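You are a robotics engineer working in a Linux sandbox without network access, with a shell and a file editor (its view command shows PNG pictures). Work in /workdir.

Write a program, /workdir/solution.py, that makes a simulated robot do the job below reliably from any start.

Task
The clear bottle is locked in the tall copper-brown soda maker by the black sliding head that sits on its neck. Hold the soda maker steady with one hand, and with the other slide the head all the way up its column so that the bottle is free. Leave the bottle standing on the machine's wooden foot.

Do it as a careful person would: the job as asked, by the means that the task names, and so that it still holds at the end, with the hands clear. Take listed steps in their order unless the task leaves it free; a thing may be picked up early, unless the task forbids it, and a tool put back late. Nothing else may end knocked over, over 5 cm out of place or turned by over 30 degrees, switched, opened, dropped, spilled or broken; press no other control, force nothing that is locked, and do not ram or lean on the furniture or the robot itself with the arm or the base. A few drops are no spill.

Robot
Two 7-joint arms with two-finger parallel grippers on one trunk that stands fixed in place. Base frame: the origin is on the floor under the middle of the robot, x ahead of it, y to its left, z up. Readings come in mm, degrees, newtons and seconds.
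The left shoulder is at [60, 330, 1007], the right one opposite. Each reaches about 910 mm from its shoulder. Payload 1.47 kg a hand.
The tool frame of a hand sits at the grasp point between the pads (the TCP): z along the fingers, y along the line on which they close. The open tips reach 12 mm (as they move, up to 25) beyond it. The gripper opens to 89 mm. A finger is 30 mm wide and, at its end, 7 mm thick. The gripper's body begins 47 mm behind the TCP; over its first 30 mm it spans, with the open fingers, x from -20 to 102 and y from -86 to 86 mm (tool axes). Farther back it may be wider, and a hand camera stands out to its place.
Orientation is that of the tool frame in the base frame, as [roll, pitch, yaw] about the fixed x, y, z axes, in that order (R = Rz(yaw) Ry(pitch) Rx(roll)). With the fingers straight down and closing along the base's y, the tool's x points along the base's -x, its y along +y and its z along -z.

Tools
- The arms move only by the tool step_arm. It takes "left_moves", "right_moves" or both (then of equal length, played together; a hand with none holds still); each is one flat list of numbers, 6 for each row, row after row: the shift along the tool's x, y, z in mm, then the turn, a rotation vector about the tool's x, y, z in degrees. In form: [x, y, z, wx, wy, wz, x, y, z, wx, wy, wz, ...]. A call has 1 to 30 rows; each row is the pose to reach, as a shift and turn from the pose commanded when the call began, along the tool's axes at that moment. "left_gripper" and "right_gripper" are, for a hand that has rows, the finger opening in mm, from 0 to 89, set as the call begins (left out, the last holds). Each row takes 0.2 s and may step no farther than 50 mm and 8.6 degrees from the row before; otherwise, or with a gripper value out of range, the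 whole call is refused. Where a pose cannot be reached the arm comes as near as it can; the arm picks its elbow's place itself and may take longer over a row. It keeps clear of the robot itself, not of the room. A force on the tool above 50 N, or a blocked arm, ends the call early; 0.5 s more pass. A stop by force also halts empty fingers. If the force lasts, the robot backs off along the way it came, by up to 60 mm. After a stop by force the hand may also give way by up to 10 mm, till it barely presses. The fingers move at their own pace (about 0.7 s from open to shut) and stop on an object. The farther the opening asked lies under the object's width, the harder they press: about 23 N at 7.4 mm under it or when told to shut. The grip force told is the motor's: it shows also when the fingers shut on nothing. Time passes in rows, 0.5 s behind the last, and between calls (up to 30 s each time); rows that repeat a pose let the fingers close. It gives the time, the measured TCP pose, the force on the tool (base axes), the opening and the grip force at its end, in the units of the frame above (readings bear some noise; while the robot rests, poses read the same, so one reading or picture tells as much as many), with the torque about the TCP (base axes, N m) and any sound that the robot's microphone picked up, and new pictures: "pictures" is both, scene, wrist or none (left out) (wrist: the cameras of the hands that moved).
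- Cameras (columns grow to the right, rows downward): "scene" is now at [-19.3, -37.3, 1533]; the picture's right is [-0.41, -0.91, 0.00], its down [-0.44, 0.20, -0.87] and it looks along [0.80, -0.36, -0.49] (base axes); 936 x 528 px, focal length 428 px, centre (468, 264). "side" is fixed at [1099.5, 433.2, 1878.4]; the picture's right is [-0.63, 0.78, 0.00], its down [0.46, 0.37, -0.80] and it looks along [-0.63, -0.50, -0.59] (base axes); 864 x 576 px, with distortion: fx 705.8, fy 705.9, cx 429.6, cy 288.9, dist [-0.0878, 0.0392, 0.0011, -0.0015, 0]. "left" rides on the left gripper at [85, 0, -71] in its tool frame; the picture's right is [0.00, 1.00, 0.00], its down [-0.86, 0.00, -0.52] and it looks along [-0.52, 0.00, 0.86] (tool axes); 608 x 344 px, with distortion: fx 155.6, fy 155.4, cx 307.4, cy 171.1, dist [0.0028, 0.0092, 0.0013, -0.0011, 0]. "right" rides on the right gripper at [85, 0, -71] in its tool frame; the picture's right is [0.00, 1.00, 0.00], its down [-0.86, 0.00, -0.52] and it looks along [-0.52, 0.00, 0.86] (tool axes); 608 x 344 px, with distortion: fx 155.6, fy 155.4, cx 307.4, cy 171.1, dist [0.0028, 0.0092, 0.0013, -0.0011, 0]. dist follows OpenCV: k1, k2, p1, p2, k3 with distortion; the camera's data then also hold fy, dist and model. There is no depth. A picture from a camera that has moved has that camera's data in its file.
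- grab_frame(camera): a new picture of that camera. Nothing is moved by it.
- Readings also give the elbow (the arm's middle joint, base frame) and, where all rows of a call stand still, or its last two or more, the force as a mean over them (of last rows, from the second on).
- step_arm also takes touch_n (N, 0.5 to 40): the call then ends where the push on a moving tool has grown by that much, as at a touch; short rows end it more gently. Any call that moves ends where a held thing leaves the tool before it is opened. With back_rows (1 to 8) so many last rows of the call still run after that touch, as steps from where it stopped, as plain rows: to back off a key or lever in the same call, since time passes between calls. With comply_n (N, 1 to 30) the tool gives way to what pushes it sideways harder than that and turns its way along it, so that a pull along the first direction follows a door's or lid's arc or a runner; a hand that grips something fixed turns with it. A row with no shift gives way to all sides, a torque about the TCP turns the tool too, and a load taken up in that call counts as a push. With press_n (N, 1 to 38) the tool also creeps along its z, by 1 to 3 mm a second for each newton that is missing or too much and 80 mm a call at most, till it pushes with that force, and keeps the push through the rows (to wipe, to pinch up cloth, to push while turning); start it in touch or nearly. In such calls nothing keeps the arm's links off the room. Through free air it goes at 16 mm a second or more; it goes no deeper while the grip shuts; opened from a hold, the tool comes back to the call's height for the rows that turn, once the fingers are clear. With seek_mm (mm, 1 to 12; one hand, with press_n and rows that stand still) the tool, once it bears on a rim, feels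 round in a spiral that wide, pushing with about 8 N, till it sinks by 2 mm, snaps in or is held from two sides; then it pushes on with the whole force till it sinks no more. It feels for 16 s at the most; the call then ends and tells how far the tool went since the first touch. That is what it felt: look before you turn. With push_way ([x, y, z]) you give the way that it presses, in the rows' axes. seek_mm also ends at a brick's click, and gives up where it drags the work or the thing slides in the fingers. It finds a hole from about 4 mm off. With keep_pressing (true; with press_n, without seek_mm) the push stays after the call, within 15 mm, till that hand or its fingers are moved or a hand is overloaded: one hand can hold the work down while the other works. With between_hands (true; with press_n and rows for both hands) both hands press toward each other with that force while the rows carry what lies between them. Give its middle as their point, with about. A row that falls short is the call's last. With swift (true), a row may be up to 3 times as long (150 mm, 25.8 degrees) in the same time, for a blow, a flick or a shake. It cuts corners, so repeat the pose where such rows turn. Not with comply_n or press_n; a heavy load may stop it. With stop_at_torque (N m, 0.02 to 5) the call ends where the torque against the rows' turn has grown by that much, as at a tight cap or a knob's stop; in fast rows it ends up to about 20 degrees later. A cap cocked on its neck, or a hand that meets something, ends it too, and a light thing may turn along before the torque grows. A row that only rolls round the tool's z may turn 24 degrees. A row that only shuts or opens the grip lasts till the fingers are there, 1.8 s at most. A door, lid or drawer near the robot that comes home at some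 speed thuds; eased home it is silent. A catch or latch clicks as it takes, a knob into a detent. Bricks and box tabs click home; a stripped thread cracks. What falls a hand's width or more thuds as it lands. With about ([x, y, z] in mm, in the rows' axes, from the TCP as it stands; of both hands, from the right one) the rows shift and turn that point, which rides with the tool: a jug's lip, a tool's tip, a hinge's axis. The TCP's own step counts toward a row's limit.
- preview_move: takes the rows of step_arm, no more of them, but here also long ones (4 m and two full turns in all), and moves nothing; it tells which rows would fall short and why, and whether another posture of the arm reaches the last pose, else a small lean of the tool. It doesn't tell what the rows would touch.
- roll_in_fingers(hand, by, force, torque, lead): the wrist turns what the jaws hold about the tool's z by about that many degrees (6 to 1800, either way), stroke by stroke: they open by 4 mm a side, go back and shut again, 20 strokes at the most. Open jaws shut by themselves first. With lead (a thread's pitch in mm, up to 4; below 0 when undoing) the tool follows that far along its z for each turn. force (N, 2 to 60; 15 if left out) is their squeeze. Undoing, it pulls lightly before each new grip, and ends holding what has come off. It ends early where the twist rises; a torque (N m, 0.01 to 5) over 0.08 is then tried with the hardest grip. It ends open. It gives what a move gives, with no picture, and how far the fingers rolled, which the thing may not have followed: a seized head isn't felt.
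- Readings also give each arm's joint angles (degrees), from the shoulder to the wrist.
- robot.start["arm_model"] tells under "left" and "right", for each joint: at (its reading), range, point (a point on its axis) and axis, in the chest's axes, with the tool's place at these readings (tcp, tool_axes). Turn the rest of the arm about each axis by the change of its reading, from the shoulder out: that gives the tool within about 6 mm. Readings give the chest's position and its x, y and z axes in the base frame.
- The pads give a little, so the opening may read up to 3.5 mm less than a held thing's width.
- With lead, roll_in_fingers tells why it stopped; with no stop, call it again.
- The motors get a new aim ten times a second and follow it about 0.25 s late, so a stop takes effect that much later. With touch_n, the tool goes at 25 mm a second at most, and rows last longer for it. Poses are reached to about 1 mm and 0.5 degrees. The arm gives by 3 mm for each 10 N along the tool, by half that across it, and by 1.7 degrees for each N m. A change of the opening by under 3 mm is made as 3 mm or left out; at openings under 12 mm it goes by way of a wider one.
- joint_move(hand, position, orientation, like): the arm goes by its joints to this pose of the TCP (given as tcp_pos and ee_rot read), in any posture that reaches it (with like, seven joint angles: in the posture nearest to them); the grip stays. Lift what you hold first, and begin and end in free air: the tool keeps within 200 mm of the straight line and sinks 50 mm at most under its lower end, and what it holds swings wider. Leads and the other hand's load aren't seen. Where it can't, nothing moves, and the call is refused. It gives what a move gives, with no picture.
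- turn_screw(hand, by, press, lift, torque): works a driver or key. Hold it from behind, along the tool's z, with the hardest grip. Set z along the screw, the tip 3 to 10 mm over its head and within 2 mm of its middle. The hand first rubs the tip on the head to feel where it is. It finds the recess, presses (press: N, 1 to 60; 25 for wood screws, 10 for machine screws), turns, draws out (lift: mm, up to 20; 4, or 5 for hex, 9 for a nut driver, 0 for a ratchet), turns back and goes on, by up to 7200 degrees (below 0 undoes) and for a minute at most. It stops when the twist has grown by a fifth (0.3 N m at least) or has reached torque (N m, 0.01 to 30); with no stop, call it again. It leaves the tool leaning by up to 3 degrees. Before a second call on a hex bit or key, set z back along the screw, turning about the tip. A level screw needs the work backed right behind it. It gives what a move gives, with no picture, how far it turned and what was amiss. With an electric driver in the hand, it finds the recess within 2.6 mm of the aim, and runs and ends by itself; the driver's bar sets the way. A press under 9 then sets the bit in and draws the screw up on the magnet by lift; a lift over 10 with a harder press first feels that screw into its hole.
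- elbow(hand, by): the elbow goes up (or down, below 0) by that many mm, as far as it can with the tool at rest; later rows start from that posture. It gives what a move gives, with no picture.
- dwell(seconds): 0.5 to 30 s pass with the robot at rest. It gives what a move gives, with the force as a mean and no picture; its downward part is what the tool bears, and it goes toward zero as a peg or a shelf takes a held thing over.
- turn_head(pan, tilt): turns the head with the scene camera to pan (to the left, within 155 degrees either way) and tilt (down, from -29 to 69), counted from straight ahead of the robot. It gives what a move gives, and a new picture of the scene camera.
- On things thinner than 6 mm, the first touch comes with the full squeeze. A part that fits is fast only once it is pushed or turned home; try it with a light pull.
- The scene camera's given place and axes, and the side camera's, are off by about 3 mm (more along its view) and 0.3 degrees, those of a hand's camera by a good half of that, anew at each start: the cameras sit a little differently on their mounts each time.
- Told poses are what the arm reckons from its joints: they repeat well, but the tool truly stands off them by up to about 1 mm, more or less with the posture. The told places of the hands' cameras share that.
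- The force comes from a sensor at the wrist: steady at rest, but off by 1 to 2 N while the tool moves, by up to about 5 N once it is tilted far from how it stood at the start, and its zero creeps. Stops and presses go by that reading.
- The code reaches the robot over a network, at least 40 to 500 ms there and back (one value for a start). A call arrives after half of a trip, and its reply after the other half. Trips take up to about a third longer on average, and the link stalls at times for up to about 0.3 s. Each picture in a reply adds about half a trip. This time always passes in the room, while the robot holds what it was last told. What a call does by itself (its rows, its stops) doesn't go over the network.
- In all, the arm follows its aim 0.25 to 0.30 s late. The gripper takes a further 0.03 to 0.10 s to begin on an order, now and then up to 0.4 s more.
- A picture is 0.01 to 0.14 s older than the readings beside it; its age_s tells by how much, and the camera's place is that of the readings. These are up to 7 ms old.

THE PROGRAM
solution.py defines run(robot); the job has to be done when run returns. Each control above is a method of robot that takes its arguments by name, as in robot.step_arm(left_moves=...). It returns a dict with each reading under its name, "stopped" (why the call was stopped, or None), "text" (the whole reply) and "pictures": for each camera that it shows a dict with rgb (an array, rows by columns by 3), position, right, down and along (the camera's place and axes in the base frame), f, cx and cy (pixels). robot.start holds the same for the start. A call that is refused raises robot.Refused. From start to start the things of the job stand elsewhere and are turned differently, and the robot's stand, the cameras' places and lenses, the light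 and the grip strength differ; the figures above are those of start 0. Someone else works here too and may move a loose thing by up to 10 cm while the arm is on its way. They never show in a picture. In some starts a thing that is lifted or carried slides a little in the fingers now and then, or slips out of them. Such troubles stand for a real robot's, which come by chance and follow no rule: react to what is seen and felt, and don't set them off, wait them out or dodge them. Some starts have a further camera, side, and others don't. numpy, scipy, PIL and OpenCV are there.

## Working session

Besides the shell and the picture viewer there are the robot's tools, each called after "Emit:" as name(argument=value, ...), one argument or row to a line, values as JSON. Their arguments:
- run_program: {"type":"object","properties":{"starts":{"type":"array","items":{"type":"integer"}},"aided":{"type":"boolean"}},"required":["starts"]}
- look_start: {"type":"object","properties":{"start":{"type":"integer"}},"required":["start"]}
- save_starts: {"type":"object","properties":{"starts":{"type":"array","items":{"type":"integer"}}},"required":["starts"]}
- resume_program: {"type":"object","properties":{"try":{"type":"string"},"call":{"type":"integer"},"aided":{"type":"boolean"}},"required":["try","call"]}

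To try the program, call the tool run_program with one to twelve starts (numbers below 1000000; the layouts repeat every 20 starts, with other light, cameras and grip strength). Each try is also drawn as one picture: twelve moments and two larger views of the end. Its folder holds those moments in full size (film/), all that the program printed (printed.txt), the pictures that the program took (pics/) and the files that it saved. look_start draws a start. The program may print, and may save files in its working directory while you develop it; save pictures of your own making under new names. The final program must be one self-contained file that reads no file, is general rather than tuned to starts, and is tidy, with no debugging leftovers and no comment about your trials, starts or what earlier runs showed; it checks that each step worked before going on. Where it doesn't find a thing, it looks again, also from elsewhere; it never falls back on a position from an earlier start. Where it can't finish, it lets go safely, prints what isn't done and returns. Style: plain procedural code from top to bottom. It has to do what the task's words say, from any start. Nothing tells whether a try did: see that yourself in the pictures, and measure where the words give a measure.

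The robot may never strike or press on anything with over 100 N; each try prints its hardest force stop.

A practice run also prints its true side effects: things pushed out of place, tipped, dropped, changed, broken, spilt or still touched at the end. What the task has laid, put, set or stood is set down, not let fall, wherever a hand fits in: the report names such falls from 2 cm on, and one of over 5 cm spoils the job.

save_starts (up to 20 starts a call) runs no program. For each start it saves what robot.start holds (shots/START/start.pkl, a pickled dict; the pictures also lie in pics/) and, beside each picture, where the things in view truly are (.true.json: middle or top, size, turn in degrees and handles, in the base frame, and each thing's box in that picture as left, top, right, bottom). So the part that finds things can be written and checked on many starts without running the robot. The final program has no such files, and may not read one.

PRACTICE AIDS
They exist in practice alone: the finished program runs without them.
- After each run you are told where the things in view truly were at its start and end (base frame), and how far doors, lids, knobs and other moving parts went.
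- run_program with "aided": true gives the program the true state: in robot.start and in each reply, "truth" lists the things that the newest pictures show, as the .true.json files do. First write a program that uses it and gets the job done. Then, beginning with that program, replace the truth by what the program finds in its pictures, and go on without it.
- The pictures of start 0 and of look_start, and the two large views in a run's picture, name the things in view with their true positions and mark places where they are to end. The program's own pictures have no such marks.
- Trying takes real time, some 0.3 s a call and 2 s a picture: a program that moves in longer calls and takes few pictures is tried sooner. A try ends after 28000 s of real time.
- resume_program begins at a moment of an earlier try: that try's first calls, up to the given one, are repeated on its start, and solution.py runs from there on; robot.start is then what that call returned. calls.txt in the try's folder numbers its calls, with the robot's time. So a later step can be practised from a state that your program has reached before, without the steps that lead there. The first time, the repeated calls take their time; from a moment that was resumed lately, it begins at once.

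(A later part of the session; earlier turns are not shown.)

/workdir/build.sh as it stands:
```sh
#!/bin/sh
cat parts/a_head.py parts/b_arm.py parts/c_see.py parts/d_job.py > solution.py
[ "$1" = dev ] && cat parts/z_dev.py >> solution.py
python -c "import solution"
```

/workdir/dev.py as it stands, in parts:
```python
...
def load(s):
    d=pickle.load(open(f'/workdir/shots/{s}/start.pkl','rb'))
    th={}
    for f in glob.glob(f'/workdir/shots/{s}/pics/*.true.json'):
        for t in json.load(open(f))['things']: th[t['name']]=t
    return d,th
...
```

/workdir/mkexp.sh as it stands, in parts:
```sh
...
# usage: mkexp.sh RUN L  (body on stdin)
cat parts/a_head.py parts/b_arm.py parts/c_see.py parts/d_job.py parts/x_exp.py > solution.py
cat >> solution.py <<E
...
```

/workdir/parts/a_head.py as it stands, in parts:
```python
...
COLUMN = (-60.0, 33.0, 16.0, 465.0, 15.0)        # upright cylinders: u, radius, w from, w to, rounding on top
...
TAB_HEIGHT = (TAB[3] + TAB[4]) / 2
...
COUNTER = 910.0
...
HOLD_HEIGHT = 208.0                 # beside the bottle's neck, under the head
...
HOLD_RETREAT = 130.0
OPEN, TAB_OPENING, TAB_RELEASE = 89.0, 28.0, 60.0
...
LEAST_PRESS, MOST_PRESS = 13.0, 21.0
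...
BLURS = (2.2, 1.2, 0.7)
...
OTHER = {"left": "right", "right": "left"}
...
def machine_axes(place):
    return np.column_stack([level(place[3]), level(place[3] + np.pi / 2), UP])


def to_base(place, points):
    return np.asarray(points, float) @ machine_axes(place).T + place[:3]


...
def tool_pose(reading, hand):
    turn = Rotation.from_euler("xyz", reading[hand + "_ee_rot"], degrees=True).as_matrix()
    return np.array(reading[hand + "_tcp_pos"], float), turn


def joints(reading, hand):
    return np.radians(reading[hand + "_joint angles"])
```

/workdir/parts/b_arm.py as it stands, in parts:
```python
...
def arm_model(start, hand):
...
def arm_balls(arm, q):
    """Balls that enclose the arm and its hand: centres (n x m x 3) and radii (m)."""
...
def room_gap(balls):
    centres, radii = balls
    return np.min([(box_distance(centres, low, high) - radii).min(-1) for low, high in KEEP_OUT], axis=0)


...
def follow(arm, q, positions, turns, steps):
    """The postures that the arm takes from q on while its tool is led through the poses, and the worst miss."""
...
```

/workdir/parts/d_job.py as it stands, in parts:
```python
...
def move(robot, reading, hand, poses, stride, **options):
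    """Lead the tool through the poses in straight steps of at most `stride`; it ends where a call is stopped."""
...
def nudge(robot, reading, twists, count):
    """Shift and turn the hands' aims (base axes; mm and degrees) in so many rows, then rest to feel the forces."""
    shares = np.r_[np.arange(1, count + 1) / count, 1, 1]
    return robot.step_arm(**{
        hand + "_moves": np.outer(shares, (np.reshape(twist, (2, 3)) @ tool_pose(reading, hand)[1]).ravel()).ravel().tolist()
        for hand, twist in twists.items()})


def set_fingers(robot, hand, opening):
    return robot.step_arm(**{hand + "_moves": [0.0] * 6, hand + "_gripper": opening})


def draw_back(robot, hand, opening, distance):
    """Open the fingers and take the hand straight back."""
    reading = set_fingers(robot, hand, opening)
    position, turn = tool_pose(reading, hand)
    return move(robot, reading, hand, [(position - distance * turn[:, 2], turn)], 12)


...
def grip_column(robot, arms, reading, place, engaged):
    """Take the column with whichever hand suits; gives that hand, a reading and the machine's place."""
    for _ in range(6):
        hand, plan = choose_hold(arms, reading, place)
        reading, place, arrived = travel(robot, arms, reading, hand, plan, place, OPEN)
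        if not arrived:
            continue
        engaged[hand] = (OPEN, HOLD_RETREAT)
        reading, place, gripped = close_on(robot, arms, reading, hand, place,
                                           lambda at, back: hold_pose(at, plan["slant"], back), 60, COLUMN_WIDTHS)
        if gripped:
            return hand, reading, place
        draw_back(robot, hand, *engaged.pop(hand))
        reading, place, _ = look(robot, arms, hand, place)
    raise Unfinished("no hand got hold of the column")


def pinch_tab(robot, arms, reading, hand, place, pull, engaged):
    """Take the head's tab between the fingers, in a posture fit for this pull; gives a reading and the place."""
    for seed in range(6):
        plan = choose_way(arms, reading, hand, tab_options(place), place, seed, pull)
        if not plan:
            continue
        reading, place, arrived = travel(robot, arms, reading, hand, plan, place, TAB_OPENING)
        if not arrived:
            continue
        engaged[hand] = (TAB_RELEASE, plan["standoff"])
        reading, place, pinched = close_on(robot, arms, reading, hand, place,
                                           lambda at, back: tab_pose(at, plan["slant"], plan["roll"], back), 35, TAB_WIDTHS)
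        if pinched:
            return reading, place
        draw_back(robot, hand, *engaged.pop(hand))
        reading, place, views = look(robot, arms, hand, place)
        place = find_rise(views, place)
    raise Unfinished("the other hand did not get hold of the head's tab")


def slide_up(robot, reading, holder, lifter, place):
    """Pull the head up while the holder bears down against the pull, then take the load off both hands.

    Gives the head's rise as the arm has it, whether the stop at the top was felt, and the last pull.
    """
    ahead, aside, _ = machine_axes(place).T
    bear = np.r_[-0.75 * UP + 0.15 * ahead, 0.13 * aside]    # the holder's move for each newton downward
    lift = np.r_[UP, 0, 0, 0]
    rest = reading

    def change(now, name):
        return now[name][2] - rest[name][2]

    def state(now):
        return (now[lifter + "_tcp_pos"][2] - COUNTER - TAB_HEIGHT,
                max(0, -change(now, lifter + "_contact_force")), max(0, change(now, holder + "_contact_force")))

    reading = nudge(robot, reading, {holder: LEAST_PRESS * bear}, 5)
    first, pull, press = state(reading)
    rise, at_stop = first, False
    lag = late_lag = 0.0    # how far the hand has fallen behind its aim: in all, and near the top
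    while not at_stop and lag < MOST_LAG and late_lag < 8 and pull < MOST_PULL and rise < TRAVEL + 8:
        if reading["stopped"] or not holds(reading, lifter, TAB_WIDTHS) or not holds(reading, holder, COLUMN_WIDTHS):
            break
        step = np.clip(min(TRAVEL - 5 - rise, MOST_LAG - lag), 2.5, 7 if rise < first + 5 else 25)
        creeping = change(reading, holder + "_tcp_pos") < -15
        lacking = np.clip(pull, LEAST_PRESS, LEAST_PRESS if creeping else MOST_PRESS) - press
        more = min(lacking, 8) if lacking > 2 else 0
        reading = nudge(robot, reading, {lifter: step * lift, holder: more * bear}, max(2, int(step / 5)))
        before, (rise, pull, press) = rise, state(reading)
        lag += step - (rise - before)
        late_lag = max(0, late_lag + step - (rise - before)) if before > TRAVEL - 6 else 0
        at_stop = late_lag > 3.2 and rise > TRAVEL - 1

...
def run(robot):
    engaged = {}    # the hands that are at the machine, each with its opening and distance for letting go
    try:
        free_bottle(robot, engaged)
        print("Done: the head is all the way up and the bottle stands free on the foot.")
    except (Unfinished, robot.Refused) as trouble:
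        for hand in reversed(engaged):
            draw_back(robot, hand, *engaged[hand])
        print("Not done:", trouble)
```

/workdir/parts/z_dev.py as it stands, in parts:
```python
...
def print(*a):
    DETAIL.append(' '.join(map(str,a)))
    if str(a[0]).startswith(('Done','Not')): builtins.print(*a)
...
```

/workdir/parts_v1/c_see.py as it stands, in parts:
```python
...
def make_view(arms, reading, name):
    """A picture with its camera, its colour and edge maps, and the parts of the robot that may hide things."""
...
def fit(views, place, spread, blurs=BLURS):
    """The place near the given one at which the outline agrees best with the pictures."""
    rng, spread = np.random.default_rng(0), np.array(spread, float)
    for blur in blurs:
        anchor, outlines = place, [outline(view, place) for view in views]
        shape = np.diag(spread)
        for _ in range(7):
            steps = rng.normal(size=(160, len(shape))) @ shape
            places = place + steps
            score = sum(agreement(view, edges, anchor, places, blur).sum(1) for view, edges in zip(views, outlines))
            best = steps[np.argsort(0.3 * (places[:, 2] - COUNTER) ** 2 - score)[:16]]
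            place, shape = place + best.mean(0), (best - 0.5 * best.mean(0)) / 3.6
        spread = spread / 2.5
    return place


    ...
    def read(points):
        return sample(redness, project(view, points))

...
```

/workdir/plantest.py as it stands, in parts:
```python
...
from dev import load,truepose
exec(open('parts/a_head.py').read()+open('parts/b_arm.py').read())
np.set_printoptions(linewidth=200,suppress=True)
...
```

Emit:
run_program(
  starts=[7,12,57,27],
  aided=true,
)

```text
start 7: the program ran to its end; ended at 116 s after 46 calls; force stops 0; side effects: none; picture: runs/016_start7/film.png
truly, at the start (base frame, mm): soda maker middle [609.0, -162.0, 1144.0], turned -73.0 degrees; soda maker head middle [577.0, -172.0, 1158.0], slid to 152.0 (shut 0.0, open 155.0); soda bottle middle [566.0, -175.0, 1028.0], turned 17.0 degrees; gas button middle [585.0, -169.0, 1189.0], slid to -0.0 (shut 0.0, open 6.0); sponge middle [620.0, 130.0, 926.0]
truly, at the end (base frame, mm): soda maker middle [605.0, -164.0, 1144.0], turned -69.0 degrees; soda maker head middle [574.0, -177.0, 1310.0], slid to 0.1 (shut 0.0, open 155.0); soda bottle middle [564.0, -181.0, 1028.0], turned 21.0 degrees; gas button middle [582.0, -173.0, 1341.0], slid to -0.0 (shut 0.0, open 6.0); sponge middle [620.0, 130.0, 926.0]; dishwasher program dial middle [523.0, -60.0, 777.0], turned to 0.0 degrees (shut 0.0, open 240.0); dishwasher power button middle [532.0, 0.0, 771.0], slid to -0.0 (shut 0.0, open 2.0); toaster cancel button middle [725.0, -380.0, 948.0], slid to -0.0 (shut 0.0, open 2.0); toaster lever middle [831.0, -410.0, 1036.0], slid to -0.0 (shut 0.0, open 76.0)
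truly, parts that move: soda maker head slides from 0 (shut) to 155 (open) mm: 152 at the start, -0 to 152 on the way, 0.1 at the end; gas button slides from 0 (shut) to 6 (open) mm: -0 at the start, -0 to -0 on the way, -0 at the end; dishwasher power button slides from 0 (shut) to 2 (open) mm: -0 at the start, -0 to -0 on the way, -0 at the end; dishwasher program dial turns from 0 (shut) to 240 (open) degrees: 0 at the start, 0 to 0 on the way, 0 at the end; toaster lever slides from 0 (shut) to 76 (open) mm: -0 at the start, -0 to -0 on the way, -0 at the end; toaster browning dial turns from 0 (shut) to 250 (open) degrees: 100 at the start, 100 to 100 on the way, 100 at the end; dishwasher stop cock turns from 0 (shut) to 90 (open) degrees: 0 at the start, 0 to 0 on the way, 0 at the end; dishwasher start button slides from 0 (shut) to 2 (open) mm: -0 at the start, -0 to -0 on the way, -0 at the end
Done: the head is all the way up and the bottle stands free on the foot.

start 12: the program ran to its end; ended at 107 s after 43 calls; force stops 0; side effects: none; picture: runs/016_start12/film.png
truly, at the start (base frame, mm): soda maker middle [668.0, -134.0, 1144.0], turned -46.0 degrees; soda maker head middle [644.0, -157.0, 1158.0], slid to 152.0 (shut 0.0, open 155.0); soda bottle middle [636.0, -165.0, 1028.0], turned 44.0 degrees; gas button middle [650.0, -151.0, 1189.0], slid to -0.0 (shut 0.0, open 6.0); sponge middle [670.0, 180.0, 926.0]
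truly, at the end (base frame, mm): soda maker middle [665.0, -135.0, 1144.0], turned -46.0 degrees; soda maker head middle [641.0, -159.0, 1310.0], slid to 0.1 (shut 0.0, open 155.0); soda bottle middle [633.0, -167.0, 1028.0], turned 44.0 degrees; gas button middle [648.0, -153.0, 1341.0], slid to -0.0 (shut 0.0, open 6.0); sponge middle [670.0, 180.0, 926.0]; dishwasher program dial middle [573.0, -10.0, 777.0], turned to 0.0 degrees (shut 0.0, open 240.0); dishwasher power button middle [582.0, 50.0, 771.0], slid to -0.0 (shut 0.0, open 2.0); toaster browning dial middle [772.0, -390.0, 948.0], turned to 100.0 degrees (shut 0.0, open 250.0); toaster lever middle [881.0, -360.0, 1036.0], slid to -0.0 (shut 0.0, open 76.0)
truly, parts that move: soda maker head slides from 0 (shut) to 155 (open) mm: 152 at the start, -0 to 152 on the way, 0.1 at the end; gas button slides from 0 (shut) to 6 (open) mm: -0 at the start, -0 to -0 on the way, -0 at the end; dishwasher program dial turns from 0 (shut) to 240 (open) degrees: 0 at the start, 0 to 0 on the way, 0 at the end; dishwasher power button slides from 0 (shut) to 2 (open) mm: -0 at the start, -0 to -0 on the way, -0 at the end; toaster lever slides from 0 (shut) to 76 (open) mm: -0 at the start, -0 to -0 on the way, -0 at the end; toaster browning dial turns from 0 (shut) to 250 (open) degrees: 100 at the start, 100 to 100 on the way, 100 at the end; dishwasher stop cock turns from 0 (shut) to 90 (open) degrees: 0 at the start, 0 to 0 on the way, 0 at the end
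Done: the head is all the way up and the bottle stands free on the foot.

start 57: the program ran to its end; ended at 111 s after 42 calls; force stops 0; side effects: none; picture: runs/016_start57/film.png
truly, at the start (base frame, mm): soda maker middle [711.0, -240.0, 1144.0], turned -83.0 degrees; soda maker head middle [678.0, -244.0, 1158.0], slid to 152.0 (shut 0.0, open 155.0); soda bottle middle [667.0, -246.0, 1028.0], turned 7.0 degrees; gas button middle [687.0, -243.0, 1189.0], slid to -0.0 (shut 0.0, open 6.0); sponge middle [670.0, 130.0, 926.0]
truly, at the end (base frame, mm): soda maker middle [708.0, -239.0, 1144.0], turned -87.0 degrees; soda maker head middle [675.0, -240.0, 1310.0], slid to 0.1 (shut 0.0, open 155.0); soda bottle middle [664.0, -241.0, 1028.0], turned 3.0 degrees; toaster lever middle [881.0, -410.0, 1036.0], slid to -0.0 (shut 0.0, open 76.0); gas button middle [683.0, -240.0, 1341.0], slid to -0.0 (shut 0.0, open 6.0); toaster cancel button middle [775.0, -380.0, 948.0], slid to -0.0 (shut 0.0, open 2.0); toaster browning dial middle [772.0, -440.0, 948.0], turned to 100.0 degrees (shut 0.0, open 250.0); toaster middle [912.0, -410.0, 1005.0], turned -90.0 degrees; baby bottle middle [680.0, -630.0, 992.0], turned -90.0 degrees; bottle warmer middle [844.0, -690.0, 957.0], turned -90.0 degrees; empty baby bottle middle [680.0, -720.0, 992.0], turned -90.0 degrees; dishwasher stop cock middle [1124.0, -210.0, 1090.0], turned to 0.0 degrees (shut 0.0, open 90.0); toaster cord middle [1133.0, -362.0, 940.0]; toaster plug middle [1188.0, -350.0, 1060.0], turned -90.0 degrees
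truly, parts that move: soda maker head slides from 0 (shut) to 155 (open) mm: 152 at the start, -0 to 152 on the way, 0.1 at the end; gas button slides from 0 (shut) to 6 (open) mm: -0 at the start, -0 to -0 on the way, -0 at the end; toaster browning dial turns from 0 (shut) to 250 (open) degrees: 100 at the start, 100 to 100 on the way, 100 at the end; toaster lever slides from 0 (shut) to 76 (open) mm: -0 at the start, -0 to -0 on the way, -0 at the end; toaster cancel button slides from 0 (shut) to 2 (open) mm: -0 at the start, -0 to -0 on the way, -0 at the end; dishwasher stop cock turns from 0 (shut) to 90 (open) degrees: 0 at the start, 0 to 0 on the way, 0 at the end; dishwasher program dial turns from 0 (shut) to 240 (open) degrees: 0 at the start, 0 to 0 on the way, 0 at the end; dishwasher power button slides from 0 (shut) to 2 (open) mm: -0 at the start, -0 to -0 on the way, -0 at the end
Done: the head is all the way up and the bottle stands free on the foot.

start 27: the program ran to its end; ended at 126 s after 49 calls; force stops 0; side effects: none; picture: runs/016_start27/film.png
truly, at the start (base frame, mm): soda maker middle [609.0, -162.0, 1144.0], turned -73.0 degrees; soda maker head middle [577.0, -172.0, 1158.0], slid to 152.0 (shut 0.0, open 155.0); soda bottle middle [566.0, -175.0, 1028.0], turned 17.0 degrees; gas button middle [585.0, -169.0, 1189.0], slid to -0.0 (shut 0.0, open 6.0); sponge middle [620.0, 130.0, 926.0]
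truly, at the end (base frame, mm): soda maker middle [608.0, -165.0, 1144.0], turned -75.0 degrees; soda maker head middle [575.0, -174.0, 1310.0], slid to 0.1 (shut 0.0, open 155.0); soda bottle middle [564.0, -176.0, 1028.0], turned 15.0 degrees; gas button middle [583.0, -171.0, 1341.0], slid to -0.0 (shut 0.0, open 6.0); toaster cancel button middle [725.0, -380.0, 948.0], slid to -0.0 (shut 0.0, open 2.0); toaster lever middle [831.0, -410.0, 1036.0], slid to -0.0 (shut 0.0, open 76.0); toaster browning dial middle [722.0, -440.0, 948.0], turned to 100.0 degrees (shut 0.0, open 250.0); toaster middle [862.0, -410.0, 1005.0], turned -90.0 degrees; baby bottle middle [630.0, -630.0, 992.0], turned -90.0 degrees; dishwasher stop cock middle [1074.0, -210.0, 1090.0], turned to 0.0 degrees (shut 0.0, open 90.0); dishwasher program dial middle [523.0, -60.0, 777.0], turned to 0.0 degrees (shut 0.0, open 240.0)
truly, parts that move: soda maker head slides from 0 (shut) to 155 (open) mm: 152 at the start, -0 to 152 on the way, 0.1 at the end; gas button slides from 0 (shut) to 6 (open) mm: -0 at the start, -0 to -0 on the way, -0 at the end; toaster browning dial turns from 0 (shut) to 250 (open) degrees: 100 at the start, 100 to 100 on the way, 100 at the end; toaster cancel button slides from 0 (shut) to 2 (open) mm: -0 at the start, -0 to -0 on the way, -0 at the end; toaster lever slides from 0 (shut) to 76 (open) mm: -0 at the start, -0 to -0 on the way, -0 at the end; dishwasher start button slides from 0 (shut) to 2 (open) mm: -0 at the start, -0 to -0 on the way, -0 at the end; dishwasher stop cock turns from 0 (shut) to 90 (open) degrees: 0 at the start, 0 to 0 on the way, 0 at the end; dishwasher program dial turns from 0 (shut) to 240 (open) degrees: 0 at the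 start, 0 to 0 on the way, 0 at the end
Done: the head is all the way up and the bottle stands free on the foot.
```

```bash
cd /workdir && python summ2.py runs/016_*; grep "  t" runs/016_start7/detail.txt | sed -n 13,40p | cut -c1-190
```

```text
016_start12 calls 43 Fmax 28 tilt 0 shift 3 turn 1 searches 1 [] []
   min agree 0.43 left cost 3.0 slant -90 None 140.0 True dev 1  | close [-1. 4.5 -2.3 0.6 0. ] | right cost 1.9 slant 12 -1 110.0 True dev 3 str 31 | close [-2.6 -0.2 -1.3 0.7 0. ] | slide rise 152.0 stop True pull 28.5 |
   rise 156.3 [ 7.3 4.8 -1.3 1.1 4.4] 0.46/309 0.35/252 bottle [0.25/36, 0.26/28] | rise 152.2 [ 5.8 5.7 -1.3 2. 0.3] 0.46/324 0.14/68 0.35/274 bottle [0.25/36, 0.13/21, 0.31/28] |
016_start27 calls 49 Fmax 25 tilt 0 shift 4 turn 2 searches 1 [] []
   min agree 0.47 right cost 4.0 slant 75 None 140.0 True dev 7  | close [-2.9 -2. -0.3 0.5 0. ] | left cost 2.4 slant -12 -1 110.0 False dev 449 str 41 | left cost 0.9 slant -12 -1 110.0 True dev 1 str 32 | close [-4.5 1. -2.9 0.8 0. ] | slide rise 152.0 stop True pull 25.9 |
   rise 151.9 [-6.1 1.2 -2.9 0.3 0. ] 0.49/201 0.46/234 bottle [0.00/0, 0.28/29] | rise 152.1 [-2.3 0.5 -2.9 0.9 0.2] 0.47/198 0.47/243 0.63/56 bottle [0.00/0, 0.27/29, 0.20/13] |
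016_start57 calls 42 Fmax 18 tilt 0 shift 3 turn 4 searches 1 [] []
   min agree 0.41 right cost 8.6 slant 70 None 95.0 True dev 8  | close [-1.5 2.1 -0.7 1.2 0. ] | left cost 9.5 slant -36 -1 110.0 True dev 3 str 35 | close [-3.4 0.3 2.7 0.1 0. ] | slide rise 152.0 stop True pull 14.8 |
   rise 152.1 [ 3.2 -1.8 2.7 -0.4 0.2] 0.39/245 0.40/241 bottle [0.43/37, 0.22/29] | rise 152.7 [-1.3 -0.2 2.7 0.8 0.8] 0.38/253 0.38/250 0.62/58 bottle [0.46/37, 0.17/29, 0.15/13] |
016_start7 calls 46 Fmax 27 tilt 1 shift 7 turn 4 searches 1 [] []
   min agree 0.48 left cost 3.4 slant -100 None 140.0 True dev 4  | close [-2.1 0.9 0.4 1.1 0. ] | right cost 3.1 slant 12 1 110.0 True dev 4 str 31 | close [ 1.2 -1.6 -5.3 -1.7 0. ] | slide rise 152.0 stop True pull 36.0 |
   rise 153.4 [-5.4 2. -5.3 0.7 1.5] 0.54/312 0.45/269 bottle [0.37/34, 0.28/30] | rise 153.3 [-3.8 1.7 -5.3 0.5 1.4] 0.53/319 0.47/73 0.45/273 bottle [0.37/34, 0.21/26, 0.31/30] |
  t69 l[666.9, -137.7, 1119.3] F[5, -1, 11] M[-0.0, 1.2, -0.2] w66 [610, -164, 1144] 0 152.0  
  t71 l[666.7, -137.7, 1119.1] F[5, -1, 12] M[-0.0, 1.2, -0.5] w66 r[513.6, -199.6, 1168.3] F[-1, 0, -6] M[-0.1, -0.1, 0.0] w10 [610, -164, 1144] 0 152.0  
  t72 l[666.7, -137.7, 1118.8] F[5, -1, 15] M[-0.2, 1.2, 0.0] w67 r[513.6, -199.8, 1168.7] F[-2, 1, -21] M[-0.2, 0.2, 0.1] w10 [609, -164, 1144] 0 151.9  
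  t74 l[665.9, -137.9, 1118.2] F[5, -1, 18] M[-0.3, 0.9, 0.0] w68 r[512.9, -199.9, 1180.0] F[-3, 0, -21] M[-0.5, 0.2, -0.0] w10 [609, -164, 1144] 0 140.7  
  t75 l[665.6, -138.1, 1117.7] F[7, -3, 21] M[-0.2, 0.8, 0.0] w68 r[512.8, -200.3, 1197.0] F[-3, 1, -22] M[-0.3, 0.2, -0.0] w10 [608, -164, 1144] 0 123.5  
  t77 l[665.6, -138.1, 1117.5] F[4, 0, 20] M[-0.2, 1.0, 0.0] w68 r[512.9, -200.6, 1214.2] F[-3, 1, -21] M[-0.5, 0.2, 0.3] w10 [608, -164, 1144] 0 106.5  
  t79 l[665.6, -138.2, 1117.2] F[5, -1, 20] M[-0.2, 1.0, -0.2] w68 r[513.0, -200.5, 1230.3] F[-2, 1, -21] M[-0.5, 0.2, 0.4] w10 [608, -164, 1144] 0 90.2  
  t81 l[665.4, -138.4, 1116.4] F[4, -2, 18] M[-0.5, 0.7, 0.5] w68 r[512.9, -200.5, 1247.0] F[-1, 2, -21] M[-0.5, 0.0, -0.3] w10 [608, -164, 1144] 0 73.6  
  t83 l[665.1, -138.6, 1115.5] F[6, -1, 21] M[0.0, 1.2, -0.6] w68 r[513.3, -200.4, 1263.5] F[-3, -1, -21] M[-0.7, 0.2, 0.4] w10 [608, -164, 1144] 0 57.6  
  t84 l[664.9, -138.7, 1114.9] F[6, -1, 21] M[0.1, 1.1, -0.7] w68 r[512.7, -200.8, 1279.9] F[-3, 0, -21] M[-0.7, 0.2, 0.4] w10 [608, -164, 1144] 0 41.4  
  t86 l[664.8, -139.2, 1113.8] F[6, -1, 20] M[0.1, 1.1, -0.7] w68 r[513.2, -201.2, 1296.1] F[-3, -1, -21] M[-0.8, 0.2, 0.6] w10 [608, -164, 1145] 0 25.5  
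  t89 l[664.2, -139.1, 1112.9] F[5, -2, 18] M[-0.3, 0.8, -0.0] w68 r[513.0, -200.3, 1316.5] F[-1, 0, -21] M[-0.7, 0.2, -0.1] w10 [607, -164, 1145] 1 5.5  
  t90 l[664.4, -139.4, 1112.1] F[4, -2, 21] M[-0.2, 1.0, -0.1] w68 r[513.4, -200.4, 1319.3] F[-2, 1, -21] M[-0.7, 0.2, 0.2] w10 [607, -164, 1145] 1 2.7  
  t92 l[664.0, -139.5, 1111.6] F[5, -2, 21] M[0.1, 1.2, -0.7] w69 r[513.1, -200.9, 1321.7] F[-2, 0, -21] M[-0.8, 0.3, 0.4] w10 [607, -164, 1145] 1 0.4  
  t93 l[663.9, -139.6, 1111.1] F[3, -2, 19] M[-0.2, 1.0, -0.1] w69 r[513.6, -200.0, 1322.8] F[0, 1, -24] M[-0.8, 0.2, 0.1] w10 [607, -164, 1145] 1 -0.0  
  t95 l[663.5, -139.4, 1110.4] F[3, -2, 21] M[-0.4, 0.9, 0.2] w69 r[514.1, -199.9, 1323.5] F[0, 2, -27] M[-0.8, 0.3, 0.1] w10 [607, -164, 1146] 1 -0.0  
  t97 r[509.4, -201.5, 1320.9] F[-6, -1, -6] M[-0.5, 0.2, 0.2] w10 [604, -165, 1145] 0 -0.0  
  t98 r[507.6, -202.1, 1319.7] F[-9, -3, 2] M[-0.4, 0.1, 0.2] w10 [603, -165, 1144] 0 0.0  
  t100 r[507.3, -202.1, 1319.4] F[-8, -2, 6] M[-0.4, 0.1, 0.1] w10 [603, -165, 1144] 0 0.0  
  t102 l[661.3, -140.5, 1107.9] F[-5, 1, 8] M[0.1, 0.6, -0.2] w68 [604, -165, 1144] 0 0.1  
  t104 r[508.7, -201.0, 1320.2] F[-2, 0, 0] M[0.0, 0.0, 0.0] w60 [604, -165, 1144] 0 0.1  
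  t108 r[417.9, -255.5, 1301.0] F[-2, 0, 0] M[0.0, 0.0, 0.0] w60 [605, -165, 1144] 0 0.1  
  t112 l[662.6, -140.5, 1106.9] F[0, 0, 1] M[0.1, 0.0, 0.0] w88 [605, -164, 1144] 0 0.1  
  t115 l[644.4, -13.3, 1129.2] F[0, 0, 1] M[0.1, 0.0, 0.0] w88 [605, -164, 1144] 0 0.1  
```

```bash
cd /workdir && sed -n 12,30p runs/016_start27/detail.txt | cut -c1-200; cat > closetest.py <<'E'
import pickle,sys,glob
src=open('parts/a_head.py').read()+open('parts/b_arm.py').read()+open('parts/c_see.py').read().replace('0.3 * (places[:, 2]','PRIOR * (places[:, 2]')+open('parts/d_job.py').read()
exec(src)
np.set_printoptions(linewidth=220,suppress=True,precision=1)
E_={}
for run in sorted(glob.glob('runs/01[0-9]_*/log.pkl')+glob.glob('runs/02[0-9]_*/log.pkl')):
    start,LOG=pickle.load(open(run,'rb'));arms={h:arm_model(start,h) for h in OTHER}
    sh=[(i,h) for i,(n,k,r) in enumerate(LOG) for h in OTHER if k.get(h+'_gripper')==0][:2]
    for kind,(i,h) in zip(('hold','tab'),sh):
        r=LOG[i-2][2];T={t['name']:t for t in r['truth']};m=T['soda maker']
        true=np.array([m['centre'][0],m['centre'][1],910,np.radians(m['yaw']-90),0]);views=[make_view(arms,r,n) for n in('scene',h)]
        out=[]
        for PRIOR in (0.3,1.5,6):
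            p=fit(views,true+[3,-3,0,0.02,0],(7,7,3,0.05,0));p=fit(views[1:],p,(3,3,2,0.02,0),BLURS[1:])
            pt=(COLUMN[0],0,208) if kind=='hold' else (74,0,258)
            e=(to_base(p,pt)-to_base(true,pt))@machine_axes(true);out.append(e);E_.setdefault((kind,PRIOR),[]).append(e)
for k,v in E_.items(): v=np.array(v);print(k,len(v),'mean',v.mean(0),'sd',v.std(0),'min',v.min(0),'max',v.max(0))
E
python closetest.py
```

```text
  t35 r[668.7, -149.0, 1118.9] F[0, 2, -1] M[0.0, 0.0, 0.1] w89 [609, -162, 1144] 0 152.0  
  t37 r[667.8, -148.9, 1119.1] F[-2, 2, -1] M[0.2, -0.1, -0.2] w66 [610, -161, 1144] 0 152.0  
  t44 l[298.3, 290.3, 1031.6] F[0, 0, 0] M[-0.1, -0.0, 0.1] w28 [611, -160, 1144] 0 152.0  
  t49 l[258.0, 245.1, 928.3] F[0, 0, 0] M[-0.0, -0.0, -0.0] w28 [611, -160, 1144] 0 152.0  
  t53 l[241.6, 74.5, 866.3] F[0, 0, 0] M[-0.0, 0.1, 0.0] w28 [611, -160, 1144] 0 152.0  
look left [-1.8 -2.2 -1.8 -0.5  0. ] 0.51/298 0.00/0
travel left cost 2.4 slant -12 -1 110.0 arrived False dev 449 str 41
  t62 l[342.9, -24.8, 1011.5] F[0, 0, -1] M[-0.0, -0.1, -0.1] w28 [611, -160, 1144] 0 152.0  
look left [-0.5 -2.8 -0.8 -0.9  0. ] 0.51/298 0.47/194
  t67 l[403.1, -183.2, 1165.8] F[-1, 1, -1] M[-0.0, -0.0, -0.1] w28 [611, -160, 1144] 0 152.0  
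look left [-5.1 -0.4 -3.1  0.3  0. ] 0.50/284 0.45/261
travel left cost 0.9 slant -12 -1 110.0 arrived True dev 1 str 32
  t71 l[480.9, -182.7, 1166.0] F[0, 0, 0] M[-0.0, 0.1, 0.0] w28 [611, -160, 1144] 0 152.0  
look left [-4.7 -0.8 -3.2 -0.9  0. ] 0.48/205 0.46/221
close [-4.5  1.  -2.9  0.8  0. ]
  t75 l[515.6, -182.5, 1165.1] F[0, 0, 0] M[-0.0, 0.0, 0.0] w28 [611, -160, 1144] 0 152.0  
  t77 l[515.8, -182.2, 1169.2] F[0, -1, 5] M[0.1, 0.0, 0.4] w10 [611, -160, 1144] 0 152.0  
  t79 r[668.8, -149.0, 1118.6] F[8, 2, 15] M[-0.2, 1.0, 1.0] w66 [611, -160, 1144] 0 152.0  
  t80 l[515.3, -182.2, 1169.4] F[0, 1, -8] M[-0.2, 0.1, -0.5] w10 r[668.4, -148.9, 1118.1] F[7, 2, 14] M[-0.3, 0.9, 1.0] w67 [610, -160, 1144] 0 152.0  
('hold', 0.3) 12 mean [-1.   0.1 -1.5] sd [1.5 2.  1.6] min [-2.9 -3.5 -5. ] max [2.5 3.9 0.6]
('hold', 1.5) 12 mean [-1.2 -0.3 -1.1] sd [1.5 2.  1.1] min [-2.9 -4.3 -3.4] max [2.3 2.8 0.5]
('hold', 6) 12 mean [-1.1  0.1 -0.3] sd [1.4 1.8 0.4] min [-3.  -2.5 -1. ] max [2.2 3.6 0.2]
('tab', 0.3) 12 mean [-0.9 -0.2 -1. ] sd [2.2 1.6 2.4] min [-4.5 -3.7 -5.3] max [2.6 2.1 2.9]
('tab', 1.5) 12 mean [-2.8  0.  -0.5] sd [3.1 1.3 1.6] min [-8.2 -3.  -3. ] max [1.6 1.4 2.4]
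('tab', 6) 12 mean [-3.7 -0.4 -0. ] sd [2.6 2.  0.6] min [-8.2 -3.  -0.6] max [0.6 4.3 1.3]
```

```bash
cd /workdir && cat > devtest.py <<'E'
import pickle,sys,glob
exec(open('parts/a_head.py').read()+open('parts/b_arm.py').read())
np.set_printoptions(linewidth=220,suppress=True,precision=0)
for run in sys.argv[2:]:
    start,LOG=pickle.load(open(run+'/log.pkl','rb'));arms={h:arm_model(start,h) for h in OTHER};prev=start
    for i,(n,k,r) in enumerate(LOG):
        for h in OTHER:
            rows=np.reshape(k.get(h+'_moves',[]),(-1,6))
            if len(rows)>1 and np.abs(rows[-1]).max()>30:
                p,R=tool_pose(prev,h);P=np.vstack([p,p+rows[:,:3]@R.T]);T=np.concatenate([R[None],R@Rotation.from_rotvec(rows[:,3:],degrees=True).as_matrix()])
                c,m=follow(arms[h],joints(prev,h)[None],P[None],T[None],2)
                a,b=arm_balls(arms[h],np.array([c[0,-1],joints(r,h)]))[0];d=np.linalg.norm(a-b,axis=1).max()
                if d>float(sys.argv[1]): print(run,i,h,len(rows),'dev %.0f'%d,'from',np.degrees(joints(prev,h)),'model',np.degrees(c[0,-1]),'real',np.degrees(joints(r,h)),'room %.0f'%room_gap(arm_balls(arms[h],joints(r,h)[None]))[0],'dt %.1f'%(r['clock']-prev['clock']))
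        prev=r
E
python devtest.py 15 runs/016_* runs/011_start{0,9,11}
```

```text
runs/016_start27 12 left 20 dev 166 from [-55.  -5.  78. 116. -13. 120. 104.] model [-30.  25.  94. 139. -39. 115.  54.] real [-17.  -7.  77. 142. -27.  98.  32.] room 115 dt 4.8
runs/016_start7 41 right 10 dev 17 from [-29. -25.  13. 129. -70. -51. -19.] model [-32. -38.  -0. 137. -84. -63. -11.] real [-31. -37.  -1. 138. -85. -62. -12.] room 103 dt 3.6
```

```bash
cd /workdir && python - <<'E'
p='parts/d_job.py';s=open(p).read()
s=s.replace('''def draw_back(robot, hand, opening, distance):
    """Open the fingers and take the hand straight back."""
    reading = set_fingers(robot, hand, opening)
    position, turn = tool_pose(reading, hand)
    return move(robot, reading, hand, [(position - distance * turn[:, 2], turn)], 12)
''','''def engage(engaged, reading, hand, opening, retreat):
    """Note that the hand goes to the machine: how it is to let go, and what its sensor reads in free air."""
    engaged[hand] = {"opening": opening, "retreat": retreat, "tare": reading[hand + "_contact_force"][2]}


def let_go(robot, engaged, hand):
    """Open the fingers and take the hand straight back."""
    grip = engaged.pop(hand)
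    reading = set_fingers(robot, hand, grip["opening"])
    position, turn = tool_pose(reading, hand)
    move(robot, reading, hand, [(position - grip["retreat"] * turn[:, 2], turn)], 12)
''')
s=s.replace("engaged[hand] = (OPEN, HOLD_RETREAT)","engage(engaged, reading, hand, OPEN, HOLD_RETREAT)")
s=s.replace('''engaged[hand] = (TAB_RELEASE, plan["standoff"])''','''engage(engaged, reading, hand, TAB_RELEASE, plan["standoff"])''')
for h in ('hand','lifter','holder'): s=s.replace("draw_back(robot, %s, *engaged.pop(%s))"%(h,h),"let_go(robot, engaged, %s)"%h)
s=s.replace('''        for hand in reversed(engaged):
            draw_back(robot, hand, *engaged[hand])
''','''        for hand in reversed(list(engaged)):
            let_go(robot, engaged, hand)
''')
s=s.replace("def slide_up(robot, reading, holder, lifter, place):","def slide_up(robot, reading, holder, lifter, place, engaged):").replace("slide_up(robot, reading, holder, lifter, place)\n","slide_up(robot, reading, holder, lifter, place, engaged)\n")
s=s.replace('''    rest = reading

    def change(now, name):
        return now[name][2] - rest[name][2]

    def state(now):
        return (now[lifter + "_tcp_pos"][2] - COUNTER - TAB_HEIGHT,
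                max(0, -change(now, lifter + "_contact_force")), max(0, change(now, holder + "_contact_force")))
''','''
    def state(now):
        pull, press = (now[hand + "_contact_force"][2] - engaged[hand]["tare"] for hand in (lifter, holder))
        return now[lifter + "_tcp_pos"][2] - COUNTER - TAB_HEIGHT, max(0, -pull), max(0, press)
''')
s=s.replace('''creeping = change(reading, holder + "_tcp_pos") < -15''','''creeping = reading[holder + "_tcp_pos"][2] < COUNTER + HOLD_HEIGHT - 15''')
s=s.replace('''    reading = nudge(robot, reading, {holder: LEAST_PRESS * bear}, 5)
''','''    reading = nudge(robot, reading, {holder: max(0, LEAST_PRESS - state(reading)[2]) * bear}, 5)
''')
open(p,'w').write(s)
E
./build.sh dev
```

```text
(no output)
```

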